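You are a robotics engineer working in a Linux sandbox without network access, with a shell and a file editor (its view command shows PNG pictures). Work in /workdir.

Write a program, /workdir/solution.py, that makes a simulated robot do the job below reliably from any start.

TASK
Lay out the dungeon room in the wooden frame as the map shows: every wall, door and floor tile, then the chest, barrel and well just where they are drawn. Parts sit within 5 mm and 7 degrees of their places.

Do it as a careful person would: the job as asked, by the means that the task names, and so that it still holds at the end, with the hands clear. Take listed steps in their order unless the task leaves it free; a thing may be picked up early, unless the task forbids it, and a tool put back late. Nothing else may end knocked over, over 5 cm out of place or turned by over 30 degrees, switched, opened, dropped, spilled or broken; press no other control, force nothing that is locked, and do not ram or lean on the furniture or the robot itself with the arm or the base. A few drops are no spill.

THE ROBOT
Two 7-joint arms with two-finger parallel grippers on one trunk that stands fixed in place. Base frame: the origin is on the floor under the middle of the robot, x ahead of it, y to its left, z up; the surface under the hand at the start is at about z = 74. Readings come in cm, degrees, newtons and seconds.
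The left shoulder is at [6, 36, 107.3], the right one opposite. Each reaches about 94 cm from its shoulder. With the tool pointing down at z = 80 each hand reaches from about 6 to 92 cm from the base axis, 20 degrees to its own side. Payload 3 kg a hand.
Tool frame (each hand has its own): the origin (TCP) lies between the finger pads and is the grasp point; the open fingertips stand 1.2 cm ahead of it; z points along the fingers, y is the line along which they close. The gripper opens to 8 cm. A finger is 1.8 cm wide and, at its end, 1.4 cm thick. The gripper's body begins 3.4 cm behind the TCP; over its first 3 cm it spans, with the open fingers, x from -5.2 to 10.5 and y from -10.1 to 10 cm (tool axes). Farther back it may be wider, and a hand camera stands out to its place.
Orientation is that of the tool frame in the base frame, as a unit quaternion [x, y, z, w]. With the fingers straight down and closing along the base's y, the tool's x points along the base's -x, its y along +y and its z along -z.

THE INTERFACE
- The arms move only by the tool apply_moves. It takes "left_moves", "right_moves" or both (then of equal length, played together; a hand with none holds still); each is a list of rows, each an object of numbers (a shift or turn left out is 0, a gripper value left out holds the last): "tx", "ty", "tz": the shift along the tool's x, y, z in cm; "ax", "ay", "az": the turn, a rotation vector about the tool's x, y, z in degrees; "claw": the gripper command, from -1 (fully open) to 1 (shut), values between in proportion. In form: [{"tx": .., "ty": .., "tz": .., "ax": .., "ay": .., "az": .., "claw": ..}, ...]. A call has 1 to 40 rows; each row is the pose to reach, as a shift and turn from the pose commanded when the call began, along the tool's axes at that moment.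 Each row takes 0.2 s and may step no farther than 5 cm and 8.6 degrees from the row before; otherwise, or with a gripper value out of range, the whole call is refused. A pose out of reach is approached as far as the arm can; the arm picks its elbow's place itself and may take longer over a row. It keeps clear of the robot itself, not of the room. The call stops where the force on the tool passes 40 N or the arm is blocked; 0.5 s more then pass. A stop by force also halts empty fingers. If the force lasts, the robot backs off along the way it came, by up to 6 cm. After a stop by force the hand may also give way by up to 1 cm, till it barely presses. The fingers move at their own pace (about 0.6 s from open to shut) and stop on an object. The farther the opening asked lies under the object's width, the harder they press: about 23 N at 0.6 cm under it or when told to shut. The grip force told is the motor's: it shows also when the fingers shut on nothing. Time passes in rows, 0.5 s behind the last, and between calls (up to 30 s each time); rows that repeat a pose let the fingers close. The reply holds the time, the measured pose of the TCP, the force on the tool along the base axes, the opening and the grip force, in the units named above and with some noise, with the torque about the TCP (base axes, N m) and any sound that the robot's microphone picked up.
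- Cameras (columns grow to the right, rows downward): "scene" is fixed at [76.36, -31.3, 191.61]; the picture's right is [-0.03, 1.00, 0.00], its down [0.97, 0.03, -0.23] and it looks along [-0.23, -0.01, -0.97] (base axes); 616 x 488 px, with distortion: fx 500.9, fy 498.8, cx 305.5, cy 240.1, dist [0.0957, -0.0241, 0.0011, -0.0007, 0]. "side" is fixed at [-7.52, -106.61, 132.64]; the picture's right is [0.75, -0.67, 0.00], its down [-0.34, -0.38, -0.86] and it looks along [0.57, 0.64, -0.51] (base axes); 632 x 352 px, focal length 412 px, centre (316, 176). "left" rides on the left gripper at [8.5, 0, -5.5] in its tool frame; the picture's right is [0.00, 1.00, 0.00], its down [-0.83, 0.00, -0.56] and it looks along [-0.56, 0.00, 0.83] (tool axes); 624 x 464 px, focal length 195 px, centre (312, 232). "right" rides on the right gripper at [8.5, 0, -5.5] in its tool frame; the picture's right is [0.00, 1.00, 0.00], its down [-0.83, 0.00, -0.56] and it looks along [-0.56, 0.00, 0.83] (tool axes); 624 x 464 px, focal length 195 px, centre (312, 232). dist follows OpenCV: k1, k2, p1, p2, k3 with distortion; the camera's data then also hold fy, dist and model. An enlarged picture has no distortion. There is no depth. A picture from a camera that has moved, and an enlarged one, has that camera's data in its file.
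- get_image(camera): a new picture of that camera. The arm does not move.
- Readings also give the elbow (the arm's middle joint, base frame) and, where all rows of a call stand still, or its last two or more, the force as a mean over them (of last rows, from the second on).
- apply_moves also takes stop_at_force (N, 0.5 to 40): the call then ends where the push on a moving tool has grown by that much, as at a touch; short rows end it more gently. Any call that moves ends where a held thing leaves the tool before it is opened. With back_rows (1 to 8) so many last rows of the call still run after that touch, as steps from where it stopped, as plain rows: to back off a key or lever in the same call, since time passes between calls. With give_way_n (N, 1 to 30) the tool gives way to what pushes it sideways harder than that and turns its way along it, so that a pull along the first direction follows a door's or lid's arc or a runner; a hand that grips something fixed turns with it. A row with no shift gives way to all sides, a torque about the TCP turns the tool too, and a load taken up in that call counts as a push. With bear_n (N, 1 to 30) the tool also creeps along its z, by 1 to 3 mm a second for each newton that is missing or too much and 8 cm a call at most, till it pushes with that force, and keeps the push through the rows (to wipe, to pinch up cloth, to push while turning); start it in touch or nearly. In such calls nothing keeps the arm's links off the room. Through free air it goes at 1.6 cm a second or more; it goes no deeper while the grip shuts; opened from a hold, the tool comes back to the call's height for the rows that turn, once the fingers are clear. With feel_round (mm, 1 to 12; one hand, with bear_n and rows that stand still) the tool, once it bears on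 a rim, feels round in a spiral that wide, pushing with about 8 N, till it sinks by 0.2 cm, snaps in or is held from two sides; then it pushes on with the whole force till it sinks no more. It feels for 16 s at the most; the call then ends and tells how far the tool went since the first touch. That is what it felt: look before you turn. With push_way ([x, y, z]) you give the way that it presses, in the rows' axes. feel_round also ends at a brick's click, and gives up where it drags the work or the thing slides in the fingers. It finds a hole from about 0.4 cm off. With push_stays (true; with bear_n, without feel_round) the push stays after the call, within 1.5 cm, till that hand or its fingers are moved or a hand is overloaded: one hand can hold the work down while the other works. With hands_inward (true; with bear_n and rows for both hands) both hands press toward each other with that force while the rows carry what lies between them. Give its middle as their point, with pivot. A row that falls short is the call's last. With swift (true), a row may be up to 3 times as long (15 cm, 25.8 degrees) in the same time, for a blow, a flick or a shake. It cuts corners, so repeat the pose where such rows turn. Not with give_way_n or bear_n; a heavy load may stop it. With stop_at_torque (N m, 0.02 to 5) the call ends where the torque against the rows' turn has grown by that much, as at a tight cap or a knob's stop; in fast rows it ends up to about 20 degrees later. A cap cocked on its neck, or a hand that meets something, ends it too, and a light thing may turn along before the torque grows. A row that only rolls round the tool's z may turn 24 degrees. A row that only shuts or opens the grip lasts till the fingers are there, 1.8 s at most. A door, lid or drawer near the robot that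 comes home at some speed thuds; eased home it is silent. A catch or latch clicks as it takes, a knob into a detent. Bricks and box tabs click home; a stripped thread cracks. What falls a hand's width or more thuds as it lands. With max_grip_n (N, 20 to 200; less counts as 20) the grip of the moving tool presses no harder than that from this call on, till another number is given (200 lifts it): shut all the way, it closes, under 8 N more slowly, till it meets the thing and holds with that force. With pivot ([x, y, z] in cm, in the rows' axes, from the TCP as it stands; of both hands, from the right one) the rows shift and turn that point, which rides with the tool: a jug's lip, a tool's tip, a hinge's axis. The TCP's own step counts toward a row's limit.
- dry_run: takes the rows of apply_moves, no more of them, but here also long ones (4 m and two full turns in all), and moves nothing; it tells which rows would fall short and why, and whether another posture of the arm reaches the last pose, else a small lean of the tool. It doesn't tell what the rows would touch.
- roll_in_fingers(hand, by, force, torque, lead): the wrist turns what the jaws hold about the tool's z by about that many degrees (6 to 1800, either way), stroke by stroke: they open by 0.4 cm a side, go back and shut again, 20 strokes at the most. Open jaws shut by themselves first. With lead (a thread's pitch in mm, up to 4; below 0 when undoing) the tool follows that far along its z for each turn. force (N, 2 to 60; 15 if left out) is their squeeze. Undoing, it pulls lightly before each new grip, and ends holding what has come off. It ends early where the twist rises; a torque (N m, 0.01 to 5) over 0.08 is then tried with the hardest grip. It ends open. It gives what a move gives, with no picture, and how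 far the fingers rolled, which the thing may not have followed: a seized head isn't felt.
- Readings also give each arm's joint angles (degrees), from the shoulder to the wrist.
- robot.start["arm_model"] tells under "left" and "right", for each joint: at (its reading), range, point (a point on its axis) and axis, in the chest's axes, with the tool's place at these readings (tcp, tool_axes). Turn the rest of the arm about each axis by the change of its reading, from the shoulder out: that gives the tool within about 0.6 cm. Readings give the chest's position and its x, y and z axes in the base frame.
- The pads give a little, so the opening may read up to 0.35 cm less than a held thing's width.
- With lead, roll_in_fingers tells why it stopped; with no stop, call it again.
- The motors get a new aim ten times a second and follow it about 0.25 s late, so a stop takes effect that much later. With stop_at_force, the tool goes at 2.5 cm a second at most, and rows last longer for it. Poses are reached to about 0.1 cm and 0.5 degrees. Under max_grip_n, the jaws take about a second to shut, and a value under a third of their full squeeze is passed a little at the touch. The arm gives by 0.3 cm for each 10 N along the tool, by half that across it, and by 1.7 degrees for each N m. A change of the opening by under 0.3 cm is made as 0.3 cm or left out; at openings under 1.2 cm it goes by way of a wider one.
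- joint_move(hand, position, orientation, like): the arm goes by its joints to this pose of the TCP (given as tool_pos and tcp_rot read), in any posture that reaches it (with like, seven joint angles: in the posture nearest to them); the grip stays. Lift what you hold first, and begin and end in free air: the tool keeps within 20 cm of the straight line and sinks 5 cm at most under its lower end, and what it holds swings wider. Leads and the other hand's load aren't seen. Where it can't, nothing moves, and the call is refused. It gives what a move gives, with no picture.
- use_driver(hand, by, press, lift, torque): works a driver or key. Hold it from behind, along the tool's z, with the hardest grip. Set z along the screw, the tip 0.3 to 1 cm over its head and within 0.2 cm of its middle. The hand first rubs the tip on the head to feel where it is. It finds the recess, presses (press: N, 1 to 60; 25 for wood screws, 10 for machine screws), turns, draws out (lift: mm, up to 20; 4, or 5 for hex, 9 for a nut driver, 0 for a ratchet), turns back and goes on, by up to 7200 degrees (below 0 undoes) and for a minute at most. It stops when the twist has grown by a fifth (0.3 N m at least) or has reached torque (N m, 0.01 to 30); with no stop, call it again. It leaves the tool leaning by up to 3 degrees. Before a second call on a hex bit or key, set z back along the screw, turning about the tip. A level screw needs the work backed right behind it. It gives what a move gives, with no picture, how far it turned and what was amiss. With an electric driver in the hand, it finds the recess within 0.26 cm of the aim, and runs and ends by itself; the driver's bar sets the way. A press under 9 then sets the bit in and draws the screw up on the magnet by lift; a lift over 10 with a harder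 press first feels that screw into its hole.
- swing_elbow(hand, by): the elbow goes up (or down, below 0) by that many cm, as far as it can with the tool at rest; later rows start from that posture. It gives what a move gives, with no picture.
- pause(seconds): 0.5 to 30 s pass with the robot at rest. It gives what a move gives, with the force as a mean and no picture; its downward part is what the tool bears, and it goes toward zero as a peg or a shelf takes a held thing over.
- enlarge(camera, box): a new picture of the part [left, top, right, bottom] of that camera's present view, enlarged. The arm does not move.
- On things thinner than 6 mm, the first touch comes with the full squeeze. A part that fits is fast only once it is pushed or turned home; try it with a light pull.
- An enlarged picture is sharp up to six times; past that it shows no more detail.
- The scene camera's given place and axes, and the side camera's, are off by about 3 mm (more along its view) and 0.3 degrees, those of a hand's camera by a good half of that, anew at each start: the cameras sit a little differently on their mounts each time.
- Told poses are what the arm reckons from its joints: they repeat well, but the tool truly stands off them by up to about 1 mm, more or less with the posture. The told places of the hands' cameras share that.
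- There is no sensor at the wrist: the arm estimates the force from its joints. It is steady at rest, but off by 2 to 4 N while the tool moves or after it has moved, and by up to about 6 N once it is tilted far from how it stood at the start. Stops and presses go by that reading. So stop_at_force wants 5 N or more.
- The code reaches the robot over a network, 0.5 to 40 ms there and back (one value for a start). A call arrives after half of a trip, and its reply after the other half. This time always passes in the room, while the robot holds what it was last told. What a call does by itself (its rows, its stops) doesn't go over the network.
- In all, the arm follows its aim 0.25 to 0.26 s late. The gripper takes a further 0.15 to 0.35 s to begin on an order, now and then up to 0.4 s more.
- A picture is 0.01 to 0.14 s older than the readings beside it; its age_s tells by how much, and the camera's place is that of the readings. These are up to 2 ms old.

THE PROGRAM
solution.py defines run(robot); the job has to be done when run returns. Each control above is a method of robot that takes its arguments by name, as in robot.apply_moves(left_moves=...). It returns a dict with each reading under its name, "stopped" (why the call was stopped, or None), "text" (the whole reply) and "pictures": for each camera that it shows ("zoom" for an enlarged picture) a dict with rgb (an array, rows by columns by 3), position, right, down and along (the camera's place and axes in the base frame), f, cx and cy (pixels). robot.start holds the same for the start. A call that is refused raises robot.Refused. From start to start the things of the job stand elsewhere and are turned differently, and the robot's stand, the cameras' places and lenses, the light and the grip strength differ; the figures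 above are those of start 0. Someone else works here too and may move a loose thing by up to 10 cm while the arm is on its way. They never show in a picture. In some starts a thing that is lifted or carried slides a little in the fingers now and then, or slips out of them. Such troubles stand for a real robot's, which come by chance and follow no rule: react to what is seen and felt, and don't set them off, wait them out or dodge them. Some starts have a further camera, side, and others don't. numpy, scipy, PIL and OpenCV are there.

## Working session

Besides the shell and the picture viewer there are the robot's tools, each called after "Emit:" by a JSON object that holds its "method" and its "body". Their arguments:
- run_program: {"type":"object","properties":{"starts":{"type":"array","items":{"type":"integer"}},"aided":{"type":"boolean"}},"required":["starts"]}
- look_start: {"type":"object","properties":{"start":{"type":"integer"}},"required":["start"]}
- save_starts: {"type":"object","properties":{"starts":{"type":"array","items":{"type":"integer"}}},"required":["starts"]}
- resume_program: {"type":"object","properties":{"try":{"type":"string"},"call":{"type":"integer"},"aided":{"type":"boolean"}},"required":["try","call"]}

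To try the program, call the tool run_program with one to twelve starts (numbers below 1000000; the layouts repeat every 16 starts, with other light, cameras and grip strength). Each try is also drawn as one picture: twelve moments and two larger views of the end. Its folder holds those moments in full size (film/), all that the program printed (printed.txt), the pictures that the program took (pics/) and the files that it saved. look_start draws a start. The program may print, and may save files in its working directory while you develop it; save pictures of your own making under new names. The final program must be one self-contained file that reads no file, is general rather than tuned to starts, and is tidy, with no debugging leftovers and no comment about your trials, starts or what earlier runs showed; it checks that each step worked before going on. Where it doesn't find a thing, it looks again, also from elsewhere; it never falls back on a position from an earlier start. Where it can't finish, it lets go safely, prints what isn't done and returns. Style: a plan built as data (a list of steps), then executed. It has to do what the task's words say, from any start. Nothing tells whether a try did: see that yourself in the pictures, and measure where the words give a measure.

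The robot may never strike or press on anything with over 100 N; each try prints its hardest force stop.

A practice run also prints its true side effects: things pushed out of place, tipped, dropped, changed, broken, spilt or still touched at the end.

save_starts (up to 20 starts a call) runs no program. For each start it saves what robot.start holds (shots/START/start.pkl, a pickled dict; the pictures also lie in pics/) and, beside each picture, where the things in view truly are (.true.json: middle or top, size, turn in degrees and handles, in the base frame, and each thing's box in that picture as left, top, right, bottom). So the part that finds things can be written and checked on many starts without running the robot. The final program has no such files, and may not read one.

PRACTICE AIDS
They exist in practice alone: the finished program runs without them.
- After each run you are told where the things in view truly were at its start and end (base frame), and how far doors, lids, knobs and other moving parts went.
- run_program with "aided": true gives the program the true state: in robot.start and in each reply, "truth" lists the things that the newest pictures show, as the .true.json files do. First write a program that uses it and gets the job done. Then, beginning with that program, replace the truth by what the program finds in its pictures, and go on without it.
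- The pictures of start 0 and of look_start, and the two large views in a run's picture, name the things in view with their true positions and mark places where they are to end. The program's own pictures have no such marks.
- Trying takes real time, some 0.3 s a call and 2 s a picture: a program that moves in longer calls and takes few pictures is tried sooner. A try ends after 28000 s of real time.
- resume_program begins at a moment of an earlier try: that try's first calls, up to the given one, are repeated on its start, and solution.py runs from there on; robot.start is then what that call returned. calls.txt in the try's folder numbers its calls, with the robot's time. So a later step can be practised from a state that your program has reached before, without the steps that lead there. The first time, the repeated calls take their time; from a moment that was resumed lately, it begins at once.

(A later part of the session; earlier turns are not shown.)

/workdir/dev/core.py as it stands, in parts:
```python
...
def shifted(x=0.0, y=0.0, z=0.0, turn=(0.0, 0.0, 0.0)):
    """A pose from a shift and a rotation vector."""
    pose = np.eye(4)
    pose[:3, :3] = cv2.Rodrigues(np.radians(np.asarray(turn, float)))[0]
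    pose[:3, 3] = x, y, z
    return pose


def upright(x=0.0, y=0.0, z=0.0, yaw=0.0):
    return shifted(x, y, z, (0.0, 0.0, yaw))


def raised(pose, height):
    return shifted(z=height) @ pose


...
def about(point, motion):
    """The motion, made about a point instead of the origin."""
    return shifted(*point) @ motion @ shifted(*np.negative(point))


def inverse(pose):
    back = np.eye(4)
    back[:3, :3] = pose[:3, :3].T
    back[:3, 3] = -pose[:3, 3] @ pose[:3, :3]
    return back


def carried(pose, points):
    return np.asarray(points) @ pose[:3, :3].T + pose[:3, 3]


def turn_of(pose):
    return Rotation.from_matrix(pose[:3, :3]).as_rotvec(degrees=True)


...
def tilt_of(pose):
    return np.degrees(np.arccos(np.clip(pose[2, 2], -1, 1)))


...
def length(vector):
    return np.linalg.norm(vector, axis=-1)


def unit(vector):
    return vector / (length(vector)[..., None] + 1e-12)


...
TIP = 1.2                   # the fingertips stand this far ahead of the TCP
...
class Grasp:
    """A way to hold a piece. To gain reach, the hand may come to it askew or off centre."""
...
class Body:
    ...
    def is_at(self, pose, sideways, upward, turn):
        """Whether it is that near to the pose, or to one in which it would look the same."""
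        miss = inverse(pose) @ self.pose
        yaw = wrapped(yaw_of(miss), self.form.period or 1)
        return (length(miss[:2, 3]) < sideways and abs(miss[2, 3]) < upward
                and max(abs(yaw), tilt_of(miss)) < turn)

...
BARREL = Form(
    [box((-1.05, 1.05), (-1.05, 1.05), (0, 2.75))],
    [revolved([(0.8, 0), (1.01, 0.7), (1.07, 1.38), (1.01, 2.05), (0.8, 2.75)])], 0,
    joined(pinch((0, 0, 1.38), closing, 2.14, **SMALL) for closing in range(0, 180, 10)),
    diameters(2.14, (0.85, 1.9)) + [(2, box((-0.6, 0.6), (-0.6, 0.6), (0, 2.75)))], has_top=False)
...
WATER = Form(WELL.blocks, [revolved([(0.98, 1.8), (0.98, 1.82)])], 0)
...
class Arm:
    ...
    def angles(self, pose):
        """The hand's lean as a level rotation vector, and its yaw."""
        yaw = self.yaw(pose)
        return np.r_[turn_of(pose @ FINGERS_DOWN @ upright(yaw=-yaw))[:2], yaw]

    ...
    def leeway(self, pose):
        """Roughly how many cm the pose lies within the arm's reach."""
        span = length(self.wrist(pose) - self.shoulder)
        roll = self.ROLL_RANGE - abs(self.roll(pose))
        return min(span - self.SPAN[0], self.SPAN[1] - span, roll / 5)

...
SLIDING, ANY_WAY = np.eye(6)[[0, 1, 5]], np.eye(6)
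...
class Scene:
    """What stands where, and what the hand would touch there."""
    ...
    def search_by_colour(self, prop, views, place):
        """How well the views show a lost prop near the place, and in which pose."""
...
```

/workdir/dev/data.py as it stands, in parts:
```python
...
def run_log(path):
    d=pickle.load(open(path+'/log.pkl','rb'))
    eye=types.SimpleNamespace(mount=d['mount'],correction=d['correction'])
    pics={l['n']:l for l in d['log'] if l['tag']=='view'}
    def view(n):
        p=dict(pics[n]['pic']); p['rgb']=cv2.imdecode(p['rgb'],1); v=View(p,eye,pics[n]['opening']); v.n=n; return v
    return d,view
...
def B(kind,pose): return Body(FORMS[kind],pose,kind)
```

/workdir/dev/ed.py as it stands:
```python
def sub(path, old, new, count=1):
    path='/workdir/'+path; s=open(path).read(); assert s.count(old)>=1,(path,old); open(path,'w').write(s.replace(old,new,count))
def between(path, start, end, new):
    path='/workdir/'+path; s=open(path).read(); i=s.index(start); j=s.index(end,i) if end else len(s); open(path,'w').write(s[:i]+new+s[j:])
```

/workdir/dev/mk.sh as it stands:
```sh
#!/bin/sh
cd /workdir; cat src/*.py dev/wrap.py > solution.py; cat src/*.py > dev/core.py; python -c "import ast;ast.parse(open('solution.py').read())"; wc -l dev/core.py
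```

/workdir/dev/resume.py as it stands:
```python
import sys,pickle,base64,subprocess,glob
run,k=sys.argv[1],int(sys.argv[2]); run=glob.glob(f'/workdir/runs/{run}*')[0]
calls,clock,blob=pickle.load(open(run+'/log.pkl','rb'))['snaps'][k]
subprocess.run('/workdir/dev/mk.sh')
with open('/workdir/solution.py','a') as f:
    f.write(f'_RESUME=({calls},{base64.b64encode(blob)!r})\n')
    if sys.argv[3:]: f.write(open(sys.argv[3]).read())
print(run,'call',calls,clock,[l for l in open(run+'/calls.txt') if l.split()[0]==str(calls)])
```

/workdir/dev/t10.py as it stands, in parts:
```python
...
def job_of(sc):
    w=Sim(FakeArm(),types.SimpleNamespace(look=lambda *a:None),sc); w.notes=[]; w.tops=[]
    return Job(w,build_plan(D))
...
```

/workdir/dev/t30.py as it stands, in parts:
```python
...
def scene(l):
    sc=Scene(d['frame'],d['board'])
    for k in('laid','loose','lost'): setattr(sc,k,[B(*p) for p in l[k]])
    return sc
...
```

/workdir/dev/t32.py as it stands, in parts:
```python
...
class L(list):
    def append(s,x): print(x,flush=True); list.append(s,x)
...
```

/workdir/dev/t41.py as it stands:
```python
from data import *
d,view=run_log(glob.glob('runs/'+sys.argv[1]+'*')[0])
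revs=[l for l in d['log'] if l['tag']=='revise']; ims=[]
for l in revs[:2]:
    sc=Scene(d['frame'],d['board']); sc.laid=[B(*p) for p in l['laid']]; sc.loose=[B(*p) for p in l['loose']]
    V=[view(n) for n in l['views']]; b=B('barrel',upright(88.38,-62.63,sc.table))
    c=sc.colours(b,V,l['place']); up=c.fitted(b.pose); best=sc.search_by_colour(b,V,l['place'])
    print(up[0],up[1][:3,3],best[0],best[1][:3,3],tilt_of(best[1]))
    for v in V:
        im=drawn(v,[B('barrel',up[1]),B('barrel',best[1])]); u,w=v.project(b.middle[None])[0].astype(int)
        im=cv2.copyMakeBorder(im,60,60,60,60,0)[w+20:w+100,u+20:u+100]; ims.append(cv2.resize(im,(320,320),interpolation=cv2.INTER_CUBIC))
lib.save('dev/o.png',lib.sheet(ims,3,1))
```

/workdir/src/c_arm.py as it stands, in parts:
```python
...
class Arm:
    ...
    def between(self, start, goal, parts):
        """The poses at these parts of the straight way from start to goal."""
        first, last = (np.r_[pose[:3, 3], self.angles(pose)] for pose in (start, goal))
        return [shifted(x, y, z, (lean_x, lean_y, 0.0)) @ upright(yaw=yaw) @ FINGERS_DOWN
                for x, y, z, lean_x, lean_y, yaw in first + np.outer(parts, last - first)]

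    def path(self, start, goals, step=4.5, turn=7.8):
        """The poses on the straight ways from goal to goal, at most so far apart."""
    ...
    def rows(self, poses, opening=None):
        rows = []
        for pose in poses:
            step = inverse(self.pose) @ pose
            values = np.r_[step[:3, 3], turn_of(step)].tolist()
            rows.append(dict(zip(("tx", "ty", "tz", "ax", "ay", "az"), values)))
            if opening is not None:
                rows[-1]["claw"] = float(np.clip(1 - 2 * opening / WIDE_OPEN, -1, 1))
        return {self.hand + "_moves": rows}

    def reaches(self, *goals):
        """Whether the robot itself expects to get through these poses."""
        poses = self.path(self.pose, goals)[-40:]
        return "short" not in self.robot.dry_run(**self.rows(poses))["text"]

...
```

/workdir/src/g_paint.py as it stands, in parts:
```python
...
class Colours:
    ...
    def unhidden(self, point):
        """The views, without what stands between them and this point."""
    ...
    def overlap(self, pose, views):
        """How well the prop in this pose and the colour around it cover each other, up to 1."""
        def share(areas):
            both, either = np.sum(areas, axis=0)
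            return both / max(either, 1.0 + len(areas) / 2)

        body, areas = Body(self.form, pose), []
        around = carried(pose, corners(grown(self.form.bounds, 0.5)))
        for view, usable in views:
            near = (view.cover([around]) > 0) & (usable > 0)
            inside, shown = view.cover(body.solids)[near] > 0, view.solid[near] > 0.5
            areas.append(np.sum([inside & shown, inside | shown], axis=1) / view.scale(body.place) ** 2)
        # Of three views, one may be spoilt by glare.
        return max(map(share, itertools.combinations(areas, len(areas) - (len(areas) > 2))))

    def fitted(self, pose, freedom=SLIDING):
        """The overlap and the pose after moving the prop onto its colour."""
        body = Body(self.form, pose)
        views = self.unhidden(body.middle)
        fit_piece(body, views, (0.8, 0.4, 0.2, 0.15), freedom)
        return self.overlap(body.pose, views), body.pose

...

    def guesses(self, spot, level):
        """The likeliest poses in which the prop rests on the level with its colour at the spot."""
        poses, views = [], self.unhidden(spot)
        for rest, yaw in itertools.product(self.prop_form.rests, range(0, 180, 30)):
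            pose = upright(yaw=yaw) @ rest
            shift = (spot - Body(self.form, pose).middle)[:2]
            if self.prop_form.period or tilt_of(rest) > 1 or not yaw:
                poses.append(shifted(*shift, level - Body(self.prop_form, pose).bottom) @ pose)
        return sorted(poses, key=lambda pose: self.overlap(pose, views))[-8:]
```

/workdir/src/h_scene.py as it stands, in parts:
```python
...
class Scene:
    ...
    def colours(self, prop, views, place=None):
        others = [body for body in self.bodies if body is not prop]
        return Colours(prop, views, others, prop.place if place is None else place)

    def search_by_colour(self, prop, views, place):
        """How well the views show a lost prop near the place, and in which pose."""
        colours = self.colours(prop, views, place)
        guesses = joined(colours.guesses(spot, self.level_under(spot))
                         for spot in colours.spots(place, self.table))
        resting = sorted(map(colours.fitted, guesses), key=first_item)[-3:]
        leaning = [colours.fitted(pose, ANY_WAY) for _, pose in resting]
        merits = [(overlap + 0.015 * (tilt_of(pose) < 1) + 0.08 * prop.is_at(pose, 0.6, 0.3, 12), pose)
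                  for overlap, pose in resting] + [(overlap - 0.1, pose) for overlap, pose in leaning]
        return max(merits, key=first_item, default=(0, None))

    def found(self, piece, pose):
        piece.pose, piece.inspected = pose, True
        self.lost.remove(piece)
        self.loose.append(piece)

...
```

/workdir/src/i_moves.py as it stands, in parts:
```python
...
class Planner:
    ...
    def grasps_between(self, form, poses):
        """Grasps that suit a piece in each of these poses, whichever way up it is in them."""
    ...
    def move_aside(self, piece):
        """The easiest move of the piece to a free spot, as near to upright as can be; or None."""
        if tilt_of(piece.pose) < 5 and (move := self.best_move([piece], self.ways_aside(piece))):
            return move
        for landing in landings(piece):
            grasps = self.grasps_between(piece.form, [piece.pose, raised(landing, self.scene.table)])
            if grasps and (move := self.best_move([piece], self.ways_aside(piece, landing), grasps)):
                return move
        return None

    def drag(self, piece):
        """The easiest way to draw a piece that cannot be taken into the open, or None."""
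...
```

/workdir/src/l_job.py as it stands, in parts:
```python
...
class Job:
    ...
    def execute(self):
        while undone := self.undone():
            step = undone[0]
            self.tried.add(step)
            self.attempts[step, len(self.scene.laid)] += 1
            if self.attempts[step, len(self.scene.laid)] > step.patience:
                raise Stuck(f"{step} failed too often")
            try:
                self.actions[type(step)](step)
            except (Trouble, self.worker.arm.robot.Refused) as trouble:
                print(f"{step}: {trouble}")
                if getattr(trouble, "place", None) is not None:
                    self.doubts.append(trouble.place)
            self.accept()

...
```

View /workdir/dev/o.png

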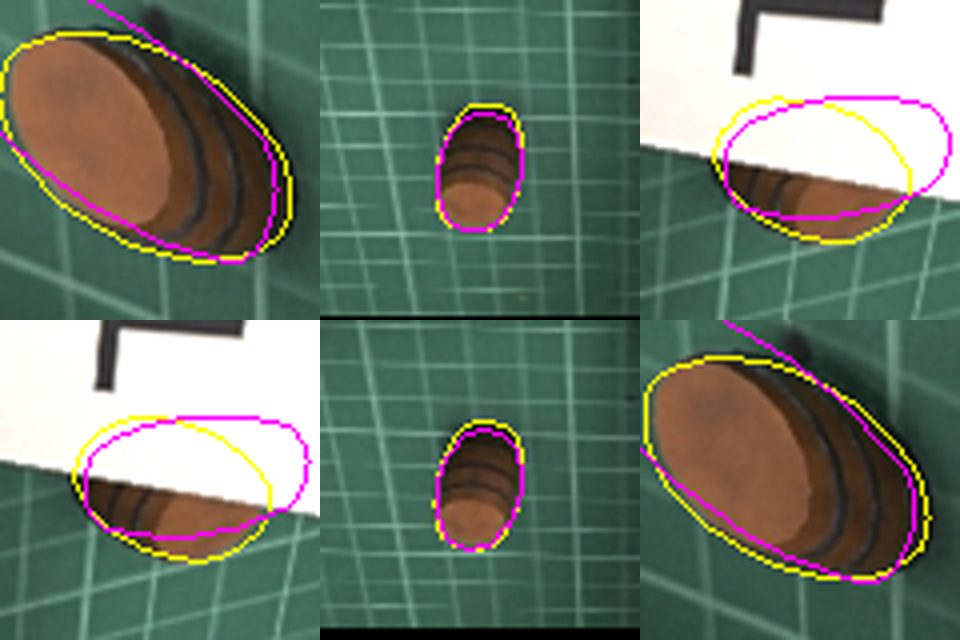

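```bash
cd /workdir && python - <<'E'
import sys; sys.path.insert(0,'/workdir/dev')
from ed import *
sub('src/g_paint.py','''        # Of three views, one may be spoilt by glare.
        return max(map(share, itertools.combinations(areas, len(areas) - (len(areas) > 2))))''',
'''        glaring = self.form is WATER and len(areas) > 2     # one view of the water may show the lamp
        return max(map(share, itertools.combinations(areas, len(areas) - glaring)))''')
between('src/g_paint.py','    def guesses(self, spot, level):',None,'''    def guesses(self, spot, level):
        """The likeliest poses in which the prop rests on the level with its colour at the spot."""
        def placed(pose):
            shift = (spot - Body(self.form, pose).middle)[:2]
            return shifted(*shift, level - Body(self.prop_form, pose).bottom) @ pose

        poses, views = [], self.unhidden(spot)
        for rest in self.prop_form.rests:
            yaws = range(0, 180, 30) if self.prop_form.period or 1 < tilt_of(rest) < 179 else [0]
            poses += sorted((placed(upright(yaw=yaw) @ rest) for yaw in yaws),
                            key=lambda pose: self.overlap(pose, views))[-2:]
        return poses
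''')
between('src/h_scene.py','        resting = sorted(map(colours.fitted, guesses)','    def found(','''        resting = sorted(((overlap + 0.015 * (tilt_of(pose) < 1) + 0.06 * prop.is_at(pose, 0.6, 0.3, 12), pose)
                          for overlap, pose in map(colours.fitted, guesses)), key=first_item)[-3:]
        leaning = [colours.fitted(pose, ANY_WAY) for _, pose in resting]
        return max(resting + [(overlap - 0.1, pose) for overlap, pose in leaning],
                   key=first_item, default=(0, None))

''')
sub('src/c_arm.py','''        rows = []
        for pose in poses:
            step = inverse(self.pose) @ pose
            values = np.r_[step[:3, 3], turn_of(step)].tolist()
            rows.append(dict(zip(("tx", "ty", "tz", "ax", "ay", "az"), values)))''','''        rows, turn = [], np.zeros(3)
        for pose in poses:
            step = inverse(self.pose) @ pose
            either_way = turn_of(step) - np.outer((0, 360), unit(turn_of(step)))
            turn = either_way[length(either_way - turn).argmin()]
            rows.append(dict(zip(("tx", "ty", "tz", "ax", "ay", "az"), np.r_[step[:3, 3], turn].tolist())))''')
sub('src/c_arm.py','''        poses = self.path(self.pose, goals)[-40:]
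''','''        poses = self.path(self.pose, goals, 9, 15)
''')
sub('src/l_job.py','''    patience''','''    patience''') if 0 else None
E
python dev/t41.py 020_start15; python dev/resume.py 016_start15 10
```

```text
0.8508594495697955 [ 88.38393886 -62.69087996  74.09476312] 0.9276369089849672 [ 88.38732009 -62.69649179  74.09476312] 0.0
0.848263653698977 [ 88.37317736 -62.6645342   74.09476312] 0.9248485921995986 [ 88.36792691 -62.66631952  74.09476312] 0.0
2518 dev/core.py
/workdir/runs/016_start15 call 162 316.7 ['162 317.3 s dry_run\n']
```

Emit:
{"method": "resume_program", "body": {"try": "016_start15", "call": 162}}

```text
start 15: the program ran to its end; ended at 984 s after 359 calls; force stops 0; side effects: none; picture: runs/021_start15/film.png
truly, at the start (base frame, cm): flagstone tile middle [45.2, -24.0, 74.4], turned 84.0 degrees; iron grate tile middle [62.2, -53.6, 74.4], turned 55.0 degrees; flagstone tile middle [53.7, 5.3, 74.4], turned -95.0 degrees; flagstone tile middle [78.5, -62.7, 74.4], turned 19.0 degrees; straight wall tile middle [59.3, -15.9, 76.9], turned -7.0 degrees; double door corner tile middle [68.7, -62.3, 76.9], turned -151.0 degrees; blind corner tile middle [32.8, -21.0, 76.9], turned -56.0 degrees; straight wall tile middle [34.8, -80.5, 76.9], turned -123.0 degrees; straight wall tile middle [75.0, -4.2, 76.9], turned -8.0 degrees; door wall tile middle [55.3, -76.3, 76.9], turned -65.0 degrees; straight wall tile middle [68.2, -13.9, 76.9], turned -103.0 degrees; straight wall tile middle [72.3, -53.3, 76.9], turned -47.0 degrees; straight wall tile middle [64.1, -2.2, 76.9], turned 60.0 degrees; blind corner tile middle [53.4, -59.7, 76.9], turned -165.0 degrees; door wall tile middle [37.8, -12.4,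 76.9], turned 70.0 degrees; blind corner tile middle [65.0, -81.9, 76.9], turned -88.0 degrees
truly, at the end (base frame, cm): flagstone tile middle [63.8, -34.2, 75.3], turned 90.0 degrees; iron grate tile middle [63.8, -39.6, 75.3], turned 0.0 degrees; flagstone tile middle [58.7, -34.5, 75.3], turned -90.0 degrees; flagstone tile middle [58.7, -39.6, 75.3], turned 90.0 degrees; straight wall tile middle [53.8, -13.3, 76.9], turned 0.0 degrees; double door corner tile middle [68.7, -62.3, 76.9], turned -151.0 degrees; blind corner tile middle [32.8, -21.0, 76.9], turned -56.0 degrees; straight wall tile middle [34.8, -80.5, 76.9], turned -123.0 degrees; straight wall tile middle [75.0, -4.2, 76.9], turned -8.0 degrees; door wall tile middle [55.3, -76.3, 76.9], turned -65.0 degrees; straight wall tile middle [68.2, -13.9, 76.9], turned -103.0 degrees; straight wall tile middle [37.6, -45.2, 76.9], turned -60.0 degrees; straight wall tile middle [64.1, -2.2, 76.9], turned 60.0 degrees; blind corner tile middle [53.4, -59.7, 76.9], turned -165.0 degrees; door wall tile middle [37.8, -12.4, 76.9], turned 70.0 degrees; blind corner tile middle [65.0, -81.9, 76.9], turned -88.0 degrees
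keeping the barrel in reach: the barrel was dragged, as it could not be taken where it lay
picking up what fell: the barrel was dragged, as it could not be taken where it lay
picking up what fell: the barrel was dragged, as it could not be taken where it lay
picking up what fell: the barrel was dragged, as it could not be taken where it lay
picking up what fell: the barrel was dragged, as it could not be taken where it lay
picking up what fell: the barrel was dragged, as it could not be taken where it lay
picking up what fell: the barrel was dragged, as it could not be taken where it lay
picking up what fell: the barrel was dragged, as it could not be taken where it lay
picking up what fell: the barrel was dragged, as it could not be taken where it lay
picking up what fell: the barrel was dragged, as it could not be taken where it lay
picking up what fell: the barrel was dragged, as it could not be taken where it lay
Stuck picking up what fell failed too often
```

```bash
cd /workdir; head -24 runs/021_start15/log.txt | cut -c1-170; grep -E "seat|TROUBLE|colour|REFUSED|dry" runs/021_start15/log.txt | cut -c1-110 | tail -36
```

```text
[317 p-1] STEP #0 keeping the barrel in reach j [-4. 26. -3.] off [0. 0. 0.]
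[317 p-1]   DRAG barrel 14 (array([  34.74,  -41.59, -152.07]), array([-6.93, -4.  ,  0.  ]), np.float64(0.1192926775746912), [])
[336 p0]   fit 1.00 moved [-0.07 -0.02 -2.45]
[343 p0]   STOP stopped in row 12 (right hand): the force on the tool changed by as much as was asked; the commanded pose now  [ 87.42 -61.89  78.29] [0.0, 0.0, 3.0] 0.0
[351 p0] TROUBLE the barrel was dragged, as it could not be taken where it lay [ 81.31 -66.68  75.45]
[351 p0] STEP #1 recovering j [-32.  57.  -4.] off [ 0.05 -0.03  0.01]
[376 p12]   through []
[376 p12]   colour barrel 0.89 (87.7,-63.4,75.2 y24 t90)
[376 p12]  REVISE 3s at [ 81.3 -66.7  75.5] [1, 5, 9] ['barrel(81.3,-66.7,74.1 y-7 t0)->(87.7,-63.4,75.2 y24 t90)'] lost []
[376 p12] STEP #2 picking up what fell j [-32.  40.  11.] off [-0.06 -0.06  0.02]
[376 p12]   DRAG barrel 19 (array([ 26.03, -30.77,  20.46]), array([-6.93, -4.  ,  0.  ]), np.float64(0.29024892457520934), [])
[395 p13]   fit 0.78 moved [-0.    0.22  0.  ]
[402 p13]   STOP stopped in row 14 (right hand): the force on the tool changed by as much as was asked; the commanded pose now  [ 85.83 -63.28  77.91] [0.9, -2.0, 1.3] 0.
[410 p13] TROUBLE the barrel was dragged, as it could not be taken where it lay [ 79.2  -68.02  75.12]
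[410 p13] STEP #3 recovering j [-47.  57.  21.] off [0.03 0.04 0.04]
[438 p25]   through []
[438 p25]   colour barrel 0.89 (87.8,-63.3,75.2 y113 t90)
[438 p25]  REVISE 3s at [ 79.2 -68.   75.1] [14, 18, 22] ['barrel(80.4,-67.3,75.2 y32 t90)->(87.8,-63.3,75.2 y113 t90)'] lost []
[438 p25] STEP #4 picking up what fell j [ -2.  40. -25.] off [ 0.04 -0.08  0.03]
[438 p25]   DRAG barrel 20 (array([ 26.03, -30.77,  20.46]), array([-6.93, -4.  ,  0.  ]), np.float64(0.21059612620548762), [])
[459 p26]   fit 0.78 moved [0.16 0.   0.  ]
[466 p26]   STOP stopped in row 14 (right hand): the force on the tool changed by as much as was asked; the commanded pose now  [ 85.86 -63.12  77.89] [0.6, 0.4, 1.0] 0.0
[474 p26] TROUBLE the barrel was dragged, as it could not be taken where it lay [ 79.32 -68.07  75.13]
[474 p26] STEP #5 recovering j [-49.  57.  24.] off [0.04 0.02 0.04]
[351 p0] TROUBLE the barrel was dragged, as it could not be taken where it lay [ 81.31 -66.68  75.45]
[376 p12]   colour barrel 0.89 (87.7,-63.4,75.2 y24 t90)
[410 p13] TROUBLE the barrel was dragged, as it could not be taken where it lay [ 79.2  -68.02  75.12]
[438 p25]   colour barrel 0.89 (87.8,-63.3,75.2 y113 t90)
[474 p26] TROUBLE the barrel was dragged, as it could not be taken where it lay [ 79.32 -68.07  75.13]
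[502 p38]   colour barrel 0.88 (87.8,-63.3,75.2 y24 t90)
[534 p39] TROUBLE the barrel was dragged, as it could not be taken where it lay [ 79.34 -67.9   75.12]
[560 p51]   colour barrel 0.9 (85.7,-64.5,75.2 y120 t90)
[592 p52] TROUBLE the barrel was dragged, as it could not be taken where it lay [ 82.86 -70.69  75.2 ]
[619 p64]   colour barrel 0.89 (88.1,-63.6,75.2 y-157 t90)
[653 p65] TROUBLE the barrel was dragged, as it could not be taken where it lay [ 79.84 -68.13  75.2 ]
[681 p77]   colour barrel 0.89 (86.0,-64.7,75.2 y120 t90)
[712 p78] TROUBLE the barrel was dragged, as it could not be taken where it lay [ 80.34 -68.02  75.2 ]
[740 p90]   colour barrel 0.89 (88.2,-63.6,75.2 y112 t90)
[777 p91] TROUBLE the barrel was dragged, as it could not be taken where it lay [ 79.83 -68.2   75.13]
[803 p103]   colour barrel 0.9 (86.1,-64.6,75.2 y28 t90)
[832 p104] TROUBLE the barrel was dragged, as it could not be taken where it lay [ 83.33 -70.68  75.2 ]
[857 p116]   colour barrel 0.89 (88.5,-63.9,75.2 y111 t90)
[892 p117] TROUBLE the barrel was dragged, as it could not be taken where it lay [ 83.32 -71.27  75.13]
[916 p129]   colour barrel 0.9 (86.5,-65.0,75.2 y109 t90)
[947 p130] TROUBLE the barrel was dragged, as it could not be taken where it lay [ 80.94 -68.64  75.2 ]
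[975 p142]   colour barrel 0.9 (88.8,-64.4,75.2 y104 t90)
```

```bash
cd /workdir && grep -A5 "DRAG" runs/016_start10/log.txt | cut -c1-60,120-220 | head -14; python - <<'E'
import sys; sys.path.insert(0,'/workdir/dev')
from ed import *
sub('src/i_moves.py','''            grasps = self.grasps_between(piece.form, [piece.pose, raised(landing, self.scene.table)])
            if grasps and''','''            grasps = self.grasps_between(piece.form, [piece.pose, raised(landing, self.scene.table)])
            if not piece.form.period:       # the shutting fingers turn a round thing into line
                grasps = [Grasp(about(piece.form.middle, shifted(turn=twist * piece.pose[2, :3])) @ grasp.pose,
                                grasp.width, grasp.cost + abs(twist) / 3)
                          for grasp in grasps for twist in (0, -6, 6, -12, 12, -18, 18)]
            if grasps and''')
E
cat > dev/t40.py <<'E'
from t10 import *
d,view=run_log('runs/021_start15')
revs=[l for l in d['log'] if l['tag']=='revise']
l=revs[0]; sc=Scene(d['frame'],d['board']); sc.laid=[B(*p) for p in l['laid']]; sc.loose=[B(*p) for p in l['loose']]
b=B(*l['lost'][0]); o,b.pose=sc.search_by_colour(b,[view(n) for n in l['views']],l['place']); sc.loose.append(b); print(o,b.middle,b.pose[:3,2])
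j=job_of(sc); pl=j.worker.planner; arm=j.worker.arm; p0=b.pose
for tw in (0,-10,10,20):
    b.pose=about(carried(p0,BARREL.middle),upright(yaw=tw))@p0; t=time.time()
    m=pl.move_aside(b); print(tw,round(time.time()-t),m and (arm.angles(b.pose@m.grasp.pose).round(),round(m.grasp.cost,1),round(arm.leeway(b.pose@m.grasp.pose),1),(carried(b.pose@m.grasp.pose,(0,0,TIP))-b.middle).round(2),tilt_of(m.way.poses[-1]),[p.kind for p in m.blockers]))
E
timeout 500 python dev/t40.py
```

```text
[285 p61]   DRAG well (array([-6.82, -7.64, 95.46]), array([
[301 p62]   fit 1.00 moved [-0.06  0.04  2.24]
[301 p62] TROUBLE something by the well has moved [ 95.24 -5
[301 p62] STEP #12 recovering j [-29.  66.  16.] off [ 0.03 
[324 p74]   through []
[324 p74]  REVISE 0s at [ 95.2 -57.7  75.1] [63, 67, 71] [] 
--
[324 p74]   DRAG well (array([  0.93, -38.04,  -7.62]), arra
[340 p75]   fit 1.00 moved [-0.06  0.02 35.41]
[348 p75]   STOP stopped in row 13 (right hand): the force oose now  [ 87.55 -69.25  76.93] [-0.8, 1.5, 0.1] 8.01
[355 p75] TROUBLE the well could not be taken where it lay [
[355 p75] STEP #14 recovering j [-54.  57.  30.] off [ 0.09 
[382 p87]   through []
--
0.8940768446241039 [ 86.4206905  -63.94097603  75.12457096] [-0.91295691 -0.40805598  0.        ]
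0 1 (array([  27.,  -36., -144.]), np.float64(6.4), np.float64(0.0), array([ 0.47,  0.3 , -0.06]), np.float64(89.99999999990997), [])
-10 1 (array([  28.,  -44., -148.]), np.float64(8.1), np.float64(0.9), array([ 0.65,  0.37, -0.06]), np.float64(89.99999999990997), [])
10 0 (array([  29.,  -43., -146.]), np.float64(2.1), np.float64(0.5), array([ 0.64,  0.39, -0.06]), np.float64(14.999999999999996), [])
20 1 (array([  28.,  -44., -148.]), np.float64(6.1), np.float64(0.9), array([ 0.65,  0.37, -0.06]), np.float64(89.99999999990997), [])
```

```bash
cd /workdir && rm -f runs/0{17,18,19,20,21}*/pics/*zoom*; python dev/resume.py 016_start15 10
```

```text
2522 dev/core.py
/workdir/runs/016_start15 call 162 316.7 ['162 317.3 s dry_run\n']
```

Emit:
{"method": "resume_program", "body": {"try": "016_start15", "call": 162}}

```text
start 15: the program ran to its end; ended at 923 s after 339 calls; force stops 0; side effects: none; picture: runs/022_start15/film.png
truly, at the start (base frame, cm): flagstone tile middle [45.2, -24.0, 74.4], turned 84.0 degrees; iron grate tile middle [62.2, -53.6, 74.4], turned 55.0 degrees; flagstone tile middle [53.7, 5.3, 74.4], turned -95.0 degrees; flagstone tile middle [78.5, -62.7, 74.4], turned 19.0 degrees; straight wall tile middle [59.3, -15.9, 76.9], turned -7.0 degrees; double door corner tile middle [68.7, -62.3, 76.9], turned -151.0 degrees; blind corner tile middle [32.8, -21.0, 76.9], turned -56.0 degrees; straight wall tile middle [34.8, -80.5, 76.9], turned -123.0 degrees; straight wall tile middle [75.0, -4.2, 76.9], turned -8.0 degrees; door wall tile middle [55.3, -76.3, 76.9], turned -65.0 degrees; straight wall tile middle [68.2, -13.9, 76.9], turned -103.0 degrees; straight wall tile middle [72.3, -53.3, 76.9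], turned -47.0 degrees; straight wall tile middle [64.1, -2.2, 76.9], turned 60.0 degrees; blind corner tile middle [53.4, -59.7, 76.9], turned -165.0 degrees; door wall tile middle [37.8, -12.4, 76.9], turned 70.0 degrees; blind corner tile middle [65.0, -81.9, 76.9], turned -88.0 degrees
truly, at the end (base frame, cm): flagstone tile middle [63.8, -34.5, 75.3], turned 90.0 degrees; iron grate tile middle [63.9, -39.6, 75.3], turned 0.0 degrees; flagstone tile middle [58.7, -34.5, 75.3], turned -90.0 degrees; flagstone tile middle [58.8, -39.6, 75.3], turned 90.0 degrees; straight wall tile middle [68.9, -34.5, 77.8], turned -90.0 degrees; double door corner tile middle [68.8, -29.4, 77.8], turned -90.0 degrees; blind corner tile middle [53.5, -44.6, 77.8], turned 90.0 degrees; straight wall tile middle [53.6, -39.5, 77.8], turned 90.0 degrees; straight wall tile middle [58.7, -29.4, 77.8], turned 0.0 degrees; door wall tile middle [63.7, -44.7, 77.8], turned -180.0 degrees; straight wall tile middle [69.0, -39.6, 77.8], turned -90.0 degrees; straight wall tile middle [58.6, -44.7, 77.8], turned -180.0 degrees; straight wall tile middle [63.7, -29.4, 77.8], turned 0.0 degrees; blind corner tile middle [68.8, -44.7, 77.8], turned -180.0 degrees; door wall tile middle [53.5, -34.4, 77.8], turned 90.0 degrees; blind corner tile middle [53.6, -29.3, 77.8], turned 0.0 degrees
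keeping the barrel in reach: the barrel was dragged, as it could not be taken where it lay
picking up what fell: the barrel is let go on its edge or side
picking up what fell: the barrel is let go on its edge or side
done
```

```bash
cd /workdir; head -34 runs/022_start15/log.txt | cut -c1-170; grep -E "seat|TROUBLE|colour|REFUSED|dry" runs/022_start15/log.txt | cut -c1-110 | tail -30
```

```text
[317 p-1] STEP #0 keeping the barrel in reach j [-4. 26. -3.] off [0. 0. 0.]
[317 p-1]   DRAG barrel 12 (array([  34.74,  -41.59, -152.07]), array([-6.93, -4.  ,  0.  ]), np.float64(0.1192926775746912), [])
[336 p0]   fit 1.00 moved [-0.06 -0.   -1.64]
[343 p0]   STOP stopped in row 14 (right hand): the force on the tool changed by as much as was asked; the commanded pose now  [ 87.42 -61.88  78.26] [-0.7, 0.4, 3.2] 0.0
[351 p0] TROUBLE the barrel was dragged, as it could not be taken where it lay [ 81.38 -66.58  75.45]
[351 p0] STEP #1 recovering j [-32.  57.  -4.] off [ 0.06 -0.04  0.01]
[376 p12]   through []
[376 p12]   colour barrel 0.89 (87.6,-63.3,75.2 y25 t90)
[376 p12]  REVISE 3s at [ 81.4 -66.6  75.5] [1, 5, 9] ['barrel(81.4,-66.6,74.1 y-6 t0)->(87.6,-63.3,75.2 y25 t90)'] lost []
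[376 p12] STEP #2 picking up what fell j [-32.  40.  11.] off [-0.06 -0.01 -0.02]
[376 p12]  MOVE barrel (87.6,-63.3,75.2 y25 t90) hand [  27.  -45. -149.] -> (37.1,-64.2,75.2 y30 t90) [  31.  -42. -144.] w2.14 c4.1 s0.0,0 way0.0 ASIDE
[392 p13]   fit 0.90 moved [-0.    0.13  0.  ]
[398 p13]   grip 0 -> 2.0 29.8 [-0.7, 0.3, 1.7]
[408 p13]   STOP stopped in row 10 (right hand): the force on the tool changed by as much as was asked; the commanded pose now  [ 35.73 -64.99  75.78] [1.8, 0.5, 2.1] 2.0
[409 p13]   grip 2.94 -> 3.02 0.1 [2.0, 0.6, 1.4]
[411 p13] TROUBLE the barrel is let go on its edge or side [ 35.87 -64.84  75.12]
[411 p13] STEP #3 recovering j [-55.  16.  -6.] off [ 0.07 -0.08  0.02]
[439 p25]   through []
[439 p25]   colour barrel 0.96 (36.9,-64.2,75.2 y119 t90)
[439 p25]  REVISE 3s at [ 35.9 -64.8  75.1] [14, 18, 22] ['barrel(37.1,-64.2,75.2 y30 t90)->(36.9,-64.2,75.2 y119 t90)'] lost []
[439 p25] STEP #4 picking up what fell j [-27.  -3. -19.] off [-0.03 -0.    0.02]
[439 p25]  MOVE barrel (36.9,-64.2,75.2 y119 t90) hand [ 11. -20.  29.] -> (32.2,-64.5,74.3 y120 t15) [-26.  45.  30.] w2.14 c1.8 s0.0,0 way0.0 ASIDE
[451 p26]   fit 1.00 moved [-0.01  0.    0.  ]
[456 p26]   grip 0 -> 2.0 29.9 [0.5, -1.7, 1.1]
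[464 p26]   STOP stopped in row 9 (right hand): the force on the tool changed by as much as was asked; the commanded pose now l [ 32.37 -64.37  75.97] [1.1, 0.2, 1.0] 2.0
[465 p26]   grip 2.94 -> 3.02 0.0 [1.1, 0.2, 0.4]
[467 p26] TROUBLE the barrel is let go on its edge or side [ 31.88 -64.73  75.61]
[467 p26] STEP #5 recovering j [ -6.  20. -23.] off [0.03 0.03 0.  ]
[495 p38]   through []
[495 p38]   colour barrel 0.87 (32.3,-64.4,74.1 y26 t0)
[495 p38]  REVISE 3s at [ 31.9 -64.7  75.6] [27, 31, 35] ['barrel(32.2,-64.5,74.3 y120 t15)->(32.3,-64.4,74.1 y26 t0)'] lost []
[495 p38] STEP #6 keeping the barrel in reach j [-39.  -9.  -7.] off [ 0.02 -0.08  0.04]
[495 p38] STEP #7 keeping the well in reach j [-39.  -9.  -7.] off [ 0.02 -0.08  0.04]
[495 p38] STEP #8 the wall at (7.6, -2.5) j [-39.  -9.  -7.] off [ 0.02 -0.08  0.04]
[411 p13] TROUBLE the barrel is let go on its edge or side [ 35.87 -64.84  75.12]
[439 p25]   colour barrel 0.96 (36.9,-64.2,75.2 y119 t90)
[467 p26] TROUBLE the barrel is let go on its edge or side [ 31.88 -64.73  75.61]
[495 p38]   colour barrel 0.87 (32.3,-64.4,74.1 y26 t0)
[526 p42]   seat True [0.05 0.06 0.01 0.03 0.08 0.32] [-0.7, -1.8, 3.7]
[550 p47]   seat True [-0.06 -0.01  0.01 -0.14  0.05 -0.18] [-0.2, -1.1, 4.0]
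[575 p52]   seat False [-1.24  0.14  0.24  5.1   6.33  0.04] [-0.3, -0.1, -0.7]
[587 p54]   seat True [-0.09  0.   -0.02 -0.14 -0.2   0.19] [0.8, -0.2, 2.3]
[612 p59]   seat True [-0.03 -0.03  0.08  0.01  0.4   0.  ] [0.6, -0.2, 4.9]
[635 p64]   seat True [ 0.09  0.04 -0.04 -0.01 -0.04 -0.32] [1.7, 1.4, 3.1]
[657 p69]   seat True [ 0.01  0.05  0.01  0.04 -0.1   0.01] [-0.1, -1.0, 2.0]
[684 p74]   seat True [-0.    0.05  0.01 -0.28 -0.09  0.14] [0.2, -0.9, 0.8]
[708 p79]   seat True [ 0.08  0.07 -0.01  0.26  0.05  0.2 ] [0.3, -1.1, 3.2]
[729 p84]   seat True [-0.01  0.09 -0.01  0.22  0.06  0.02] [0.2, 0.0, 3.3]
[754 p89]   seat True [-0.01  0.    0.02  0.01  0.19  0.24] [-0.1, -0.1, 3.7]
[780 p94]   seat True [-0.05  0.11 -0.04  0.08  0.05  0.23] [-0.3, 0.6, 2.1]
[806 p99]   seat True [-0.    0.07  0.   -0.11 -0.02  0.48] [0.5, 0.0, 1.6]
[827 p103]   colour in hand 0.99
[833 p104]   colour fit 0.97 [-0.01 -0.02  0.    0.    0.   -0.33]
[850 p107]   colour in hand 0.76
[855 p108]   colour fit 0.86 [-0.03  0.12  0.    0.    0.   62.39]
[869 p111]   colour in hand 0.08
[869 p111]   colour fit 0.09 [ -0.02   0.17  -0.    -0.02  -0.02 -20.62]
[874 p112]   colour fit 0.96 [ 0.06 -0.04  0.    0.    0.    0.04]
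[901 p124]   colour chest 1.01 (63.8,-34.5,75.9 y87 t0)
[901 p124]   colour barrel 0.96 (58.5,-34.3,75.9 y6 t0)
[901 p124]   colour well 1.0 (58.6,-39.6,75.9 y-0 t0)
[901 p124]   colour barrel 0.96 (58.5,-34.3,75.9 y6 t0)
[901 p124]   colour well 1.0 (58.6,-39.6,75.9 y-0 t0)
[901 p124]   colour barrel 0.96 (58.5,-34.3,75.9 y6 t0)
```

```bash
cd /workdir && grep -B3 -A16 "not where it was seen" runs/016_start9/log.txt | cut -c1-210; grep -B2 -A1 "SHORT" runs/016_start10/log.txt | cut -c1-330
```

```text
[530 p104] STEP #20 the corner at (-7.6, 7.6) j [  5.  14. -14.] off [-0.09  0.08 -0.  ]
[530 p104]  MOVE corner (65.7,-82.6,74.1 y-103 t0) hand [ -0.  -0. -13.] -> (53.6,-29.3,75.0 y-0 t0) [ 0. -0. 90.] w1.06 c0.0 s0,0 way0.0 
[534 p105]   fit 0.00 moved [0. 0. 0.]
[534 p105] TROUBLE the corner is not where it was seen [ 66.32 -82.31  76.17]
[534 p105] STEP #21 recovering j [-35.  52.  -3.] off [-0.04  0.02  0.  ]
[560 p117]   through []
[560 p117]  REVISE 3s at [ 66.3 -82.3  76.2] [106, 110, 114] ['corner(65.7,-82.6,74.1 y-103 t0)->(75.3,-83.7,74.1 y-108 t0)'] lost []
[560 p117] STEP #22 the corner at (-7.6, 7.6) j [-49.  40.  13.] off [0.04 0.09 0.04]
[560 p117]  MOVE corner (75.3,-83.7,74.1 y-108 t0) hand [ -5. -14. -18.] -> (53.6,-29.3,75.0 y-0 t0) [15. -0. 90.] w1.06 c0.0 s0,0 way0.0 
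[570 p118]   fit 1.00 moved [-0.02  0.01  0.25]
[574 p118]   grip 0 -> 1.08 23.9 [0.0, 0.0, -0.7]
[574 p119]   fit 0.99 moved [-0.07  0.04  0.03]
[574 p119] TROUBLE there is no free way for the hand
[574 p119] STEP #23 recovering j [-32.  70.  -4.] off [-0.01  0.01  0.01]
[582 p119]   grip 1.86 -> 1.87 0.1 [-0.1, -0.4, -2.0]
[583 p120]   fit 1.00 moved [-0.   -0.03 -0.16]
[583 p120] STEP #24 the corner at (-7.6, 7.6) j [-27.  38.  -8.] off [-0.01 -0.03  0.01]
[583 p120]  MOVE corner (61.9,-77.2,74.1 y-120 t0) hand [  -0.    0. -120.] -> (53.6,-29.3,75.0 y-0 t0) [-0. -0. -0.] w1.06 c0.0 s0,0 way0.0 
[588 p121]   fit 0.99 moved [-0.05  0.06  0.16]
[592 p121]   grip 0 -> 1.08 24.0 [-0.3, -0.2, -1.5]
[877 p203]   fit 0.94 moved [ 0.02  0.06 -0.41]
[880 p204]   skin 0.83 in hand axes [ 0.    0.    0.01  0.   -0.03 -0.  ] at [  9.62   9.6    1.92  -0.25   0.04 -89.81]
[886 p204]   SHORT [  70.82  -29.86   80.06 -127.55  126.67   -0.06] [  71.02  -29.78   80.63 -127.83  126.4    -0.18] [-5.2, 40.0, 11.4, 102.7, -11.7, 38.1, -77.9] clock: 885.8
left_tool_pos: [29.96, 34.03, 111.96]
--
[886 p205]   skin 0.36 in hand axes [ 0.    0.   -0.05 -0.   -0.03 -0.  ] at [  7.81   7.67   0.53   0.07  -0.09 -89.74]
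[886 p205]   seat False [-0.08  0.22  0.53  0.1  -0.02  0.26] [2.5, 2.9, 5.9]
[889 p205]   SHORT [  72.82  -27.87   82.09 -127.57  126.68   -0.09] [  72.55  -27.9    81.54 -127.13  126.78   -0.18] [-3.6, 41.4, 11.7, 98.5, -11.4, 40.8, -76.3] clock: 889.2
left_tool_pos: [29.98, 34.02, 111.96]
```

```bash
cd /workdir && rm -f runs/022*/pics/*zoom*; dev/mk.sh; tail -3 solution.py | cut -c1-80; df -h /workdir | tail -1
```

```text
2522 dev/core.py
    finally:
        j=_S.get('job'); P('real time',round(time.time()-t))
        if j: pickle.dump(dict(log=_log,snaps=_snaps,mount=j.worker.eye.mount,co
/dev/vda        252G  3.4G   78G   5% /
```

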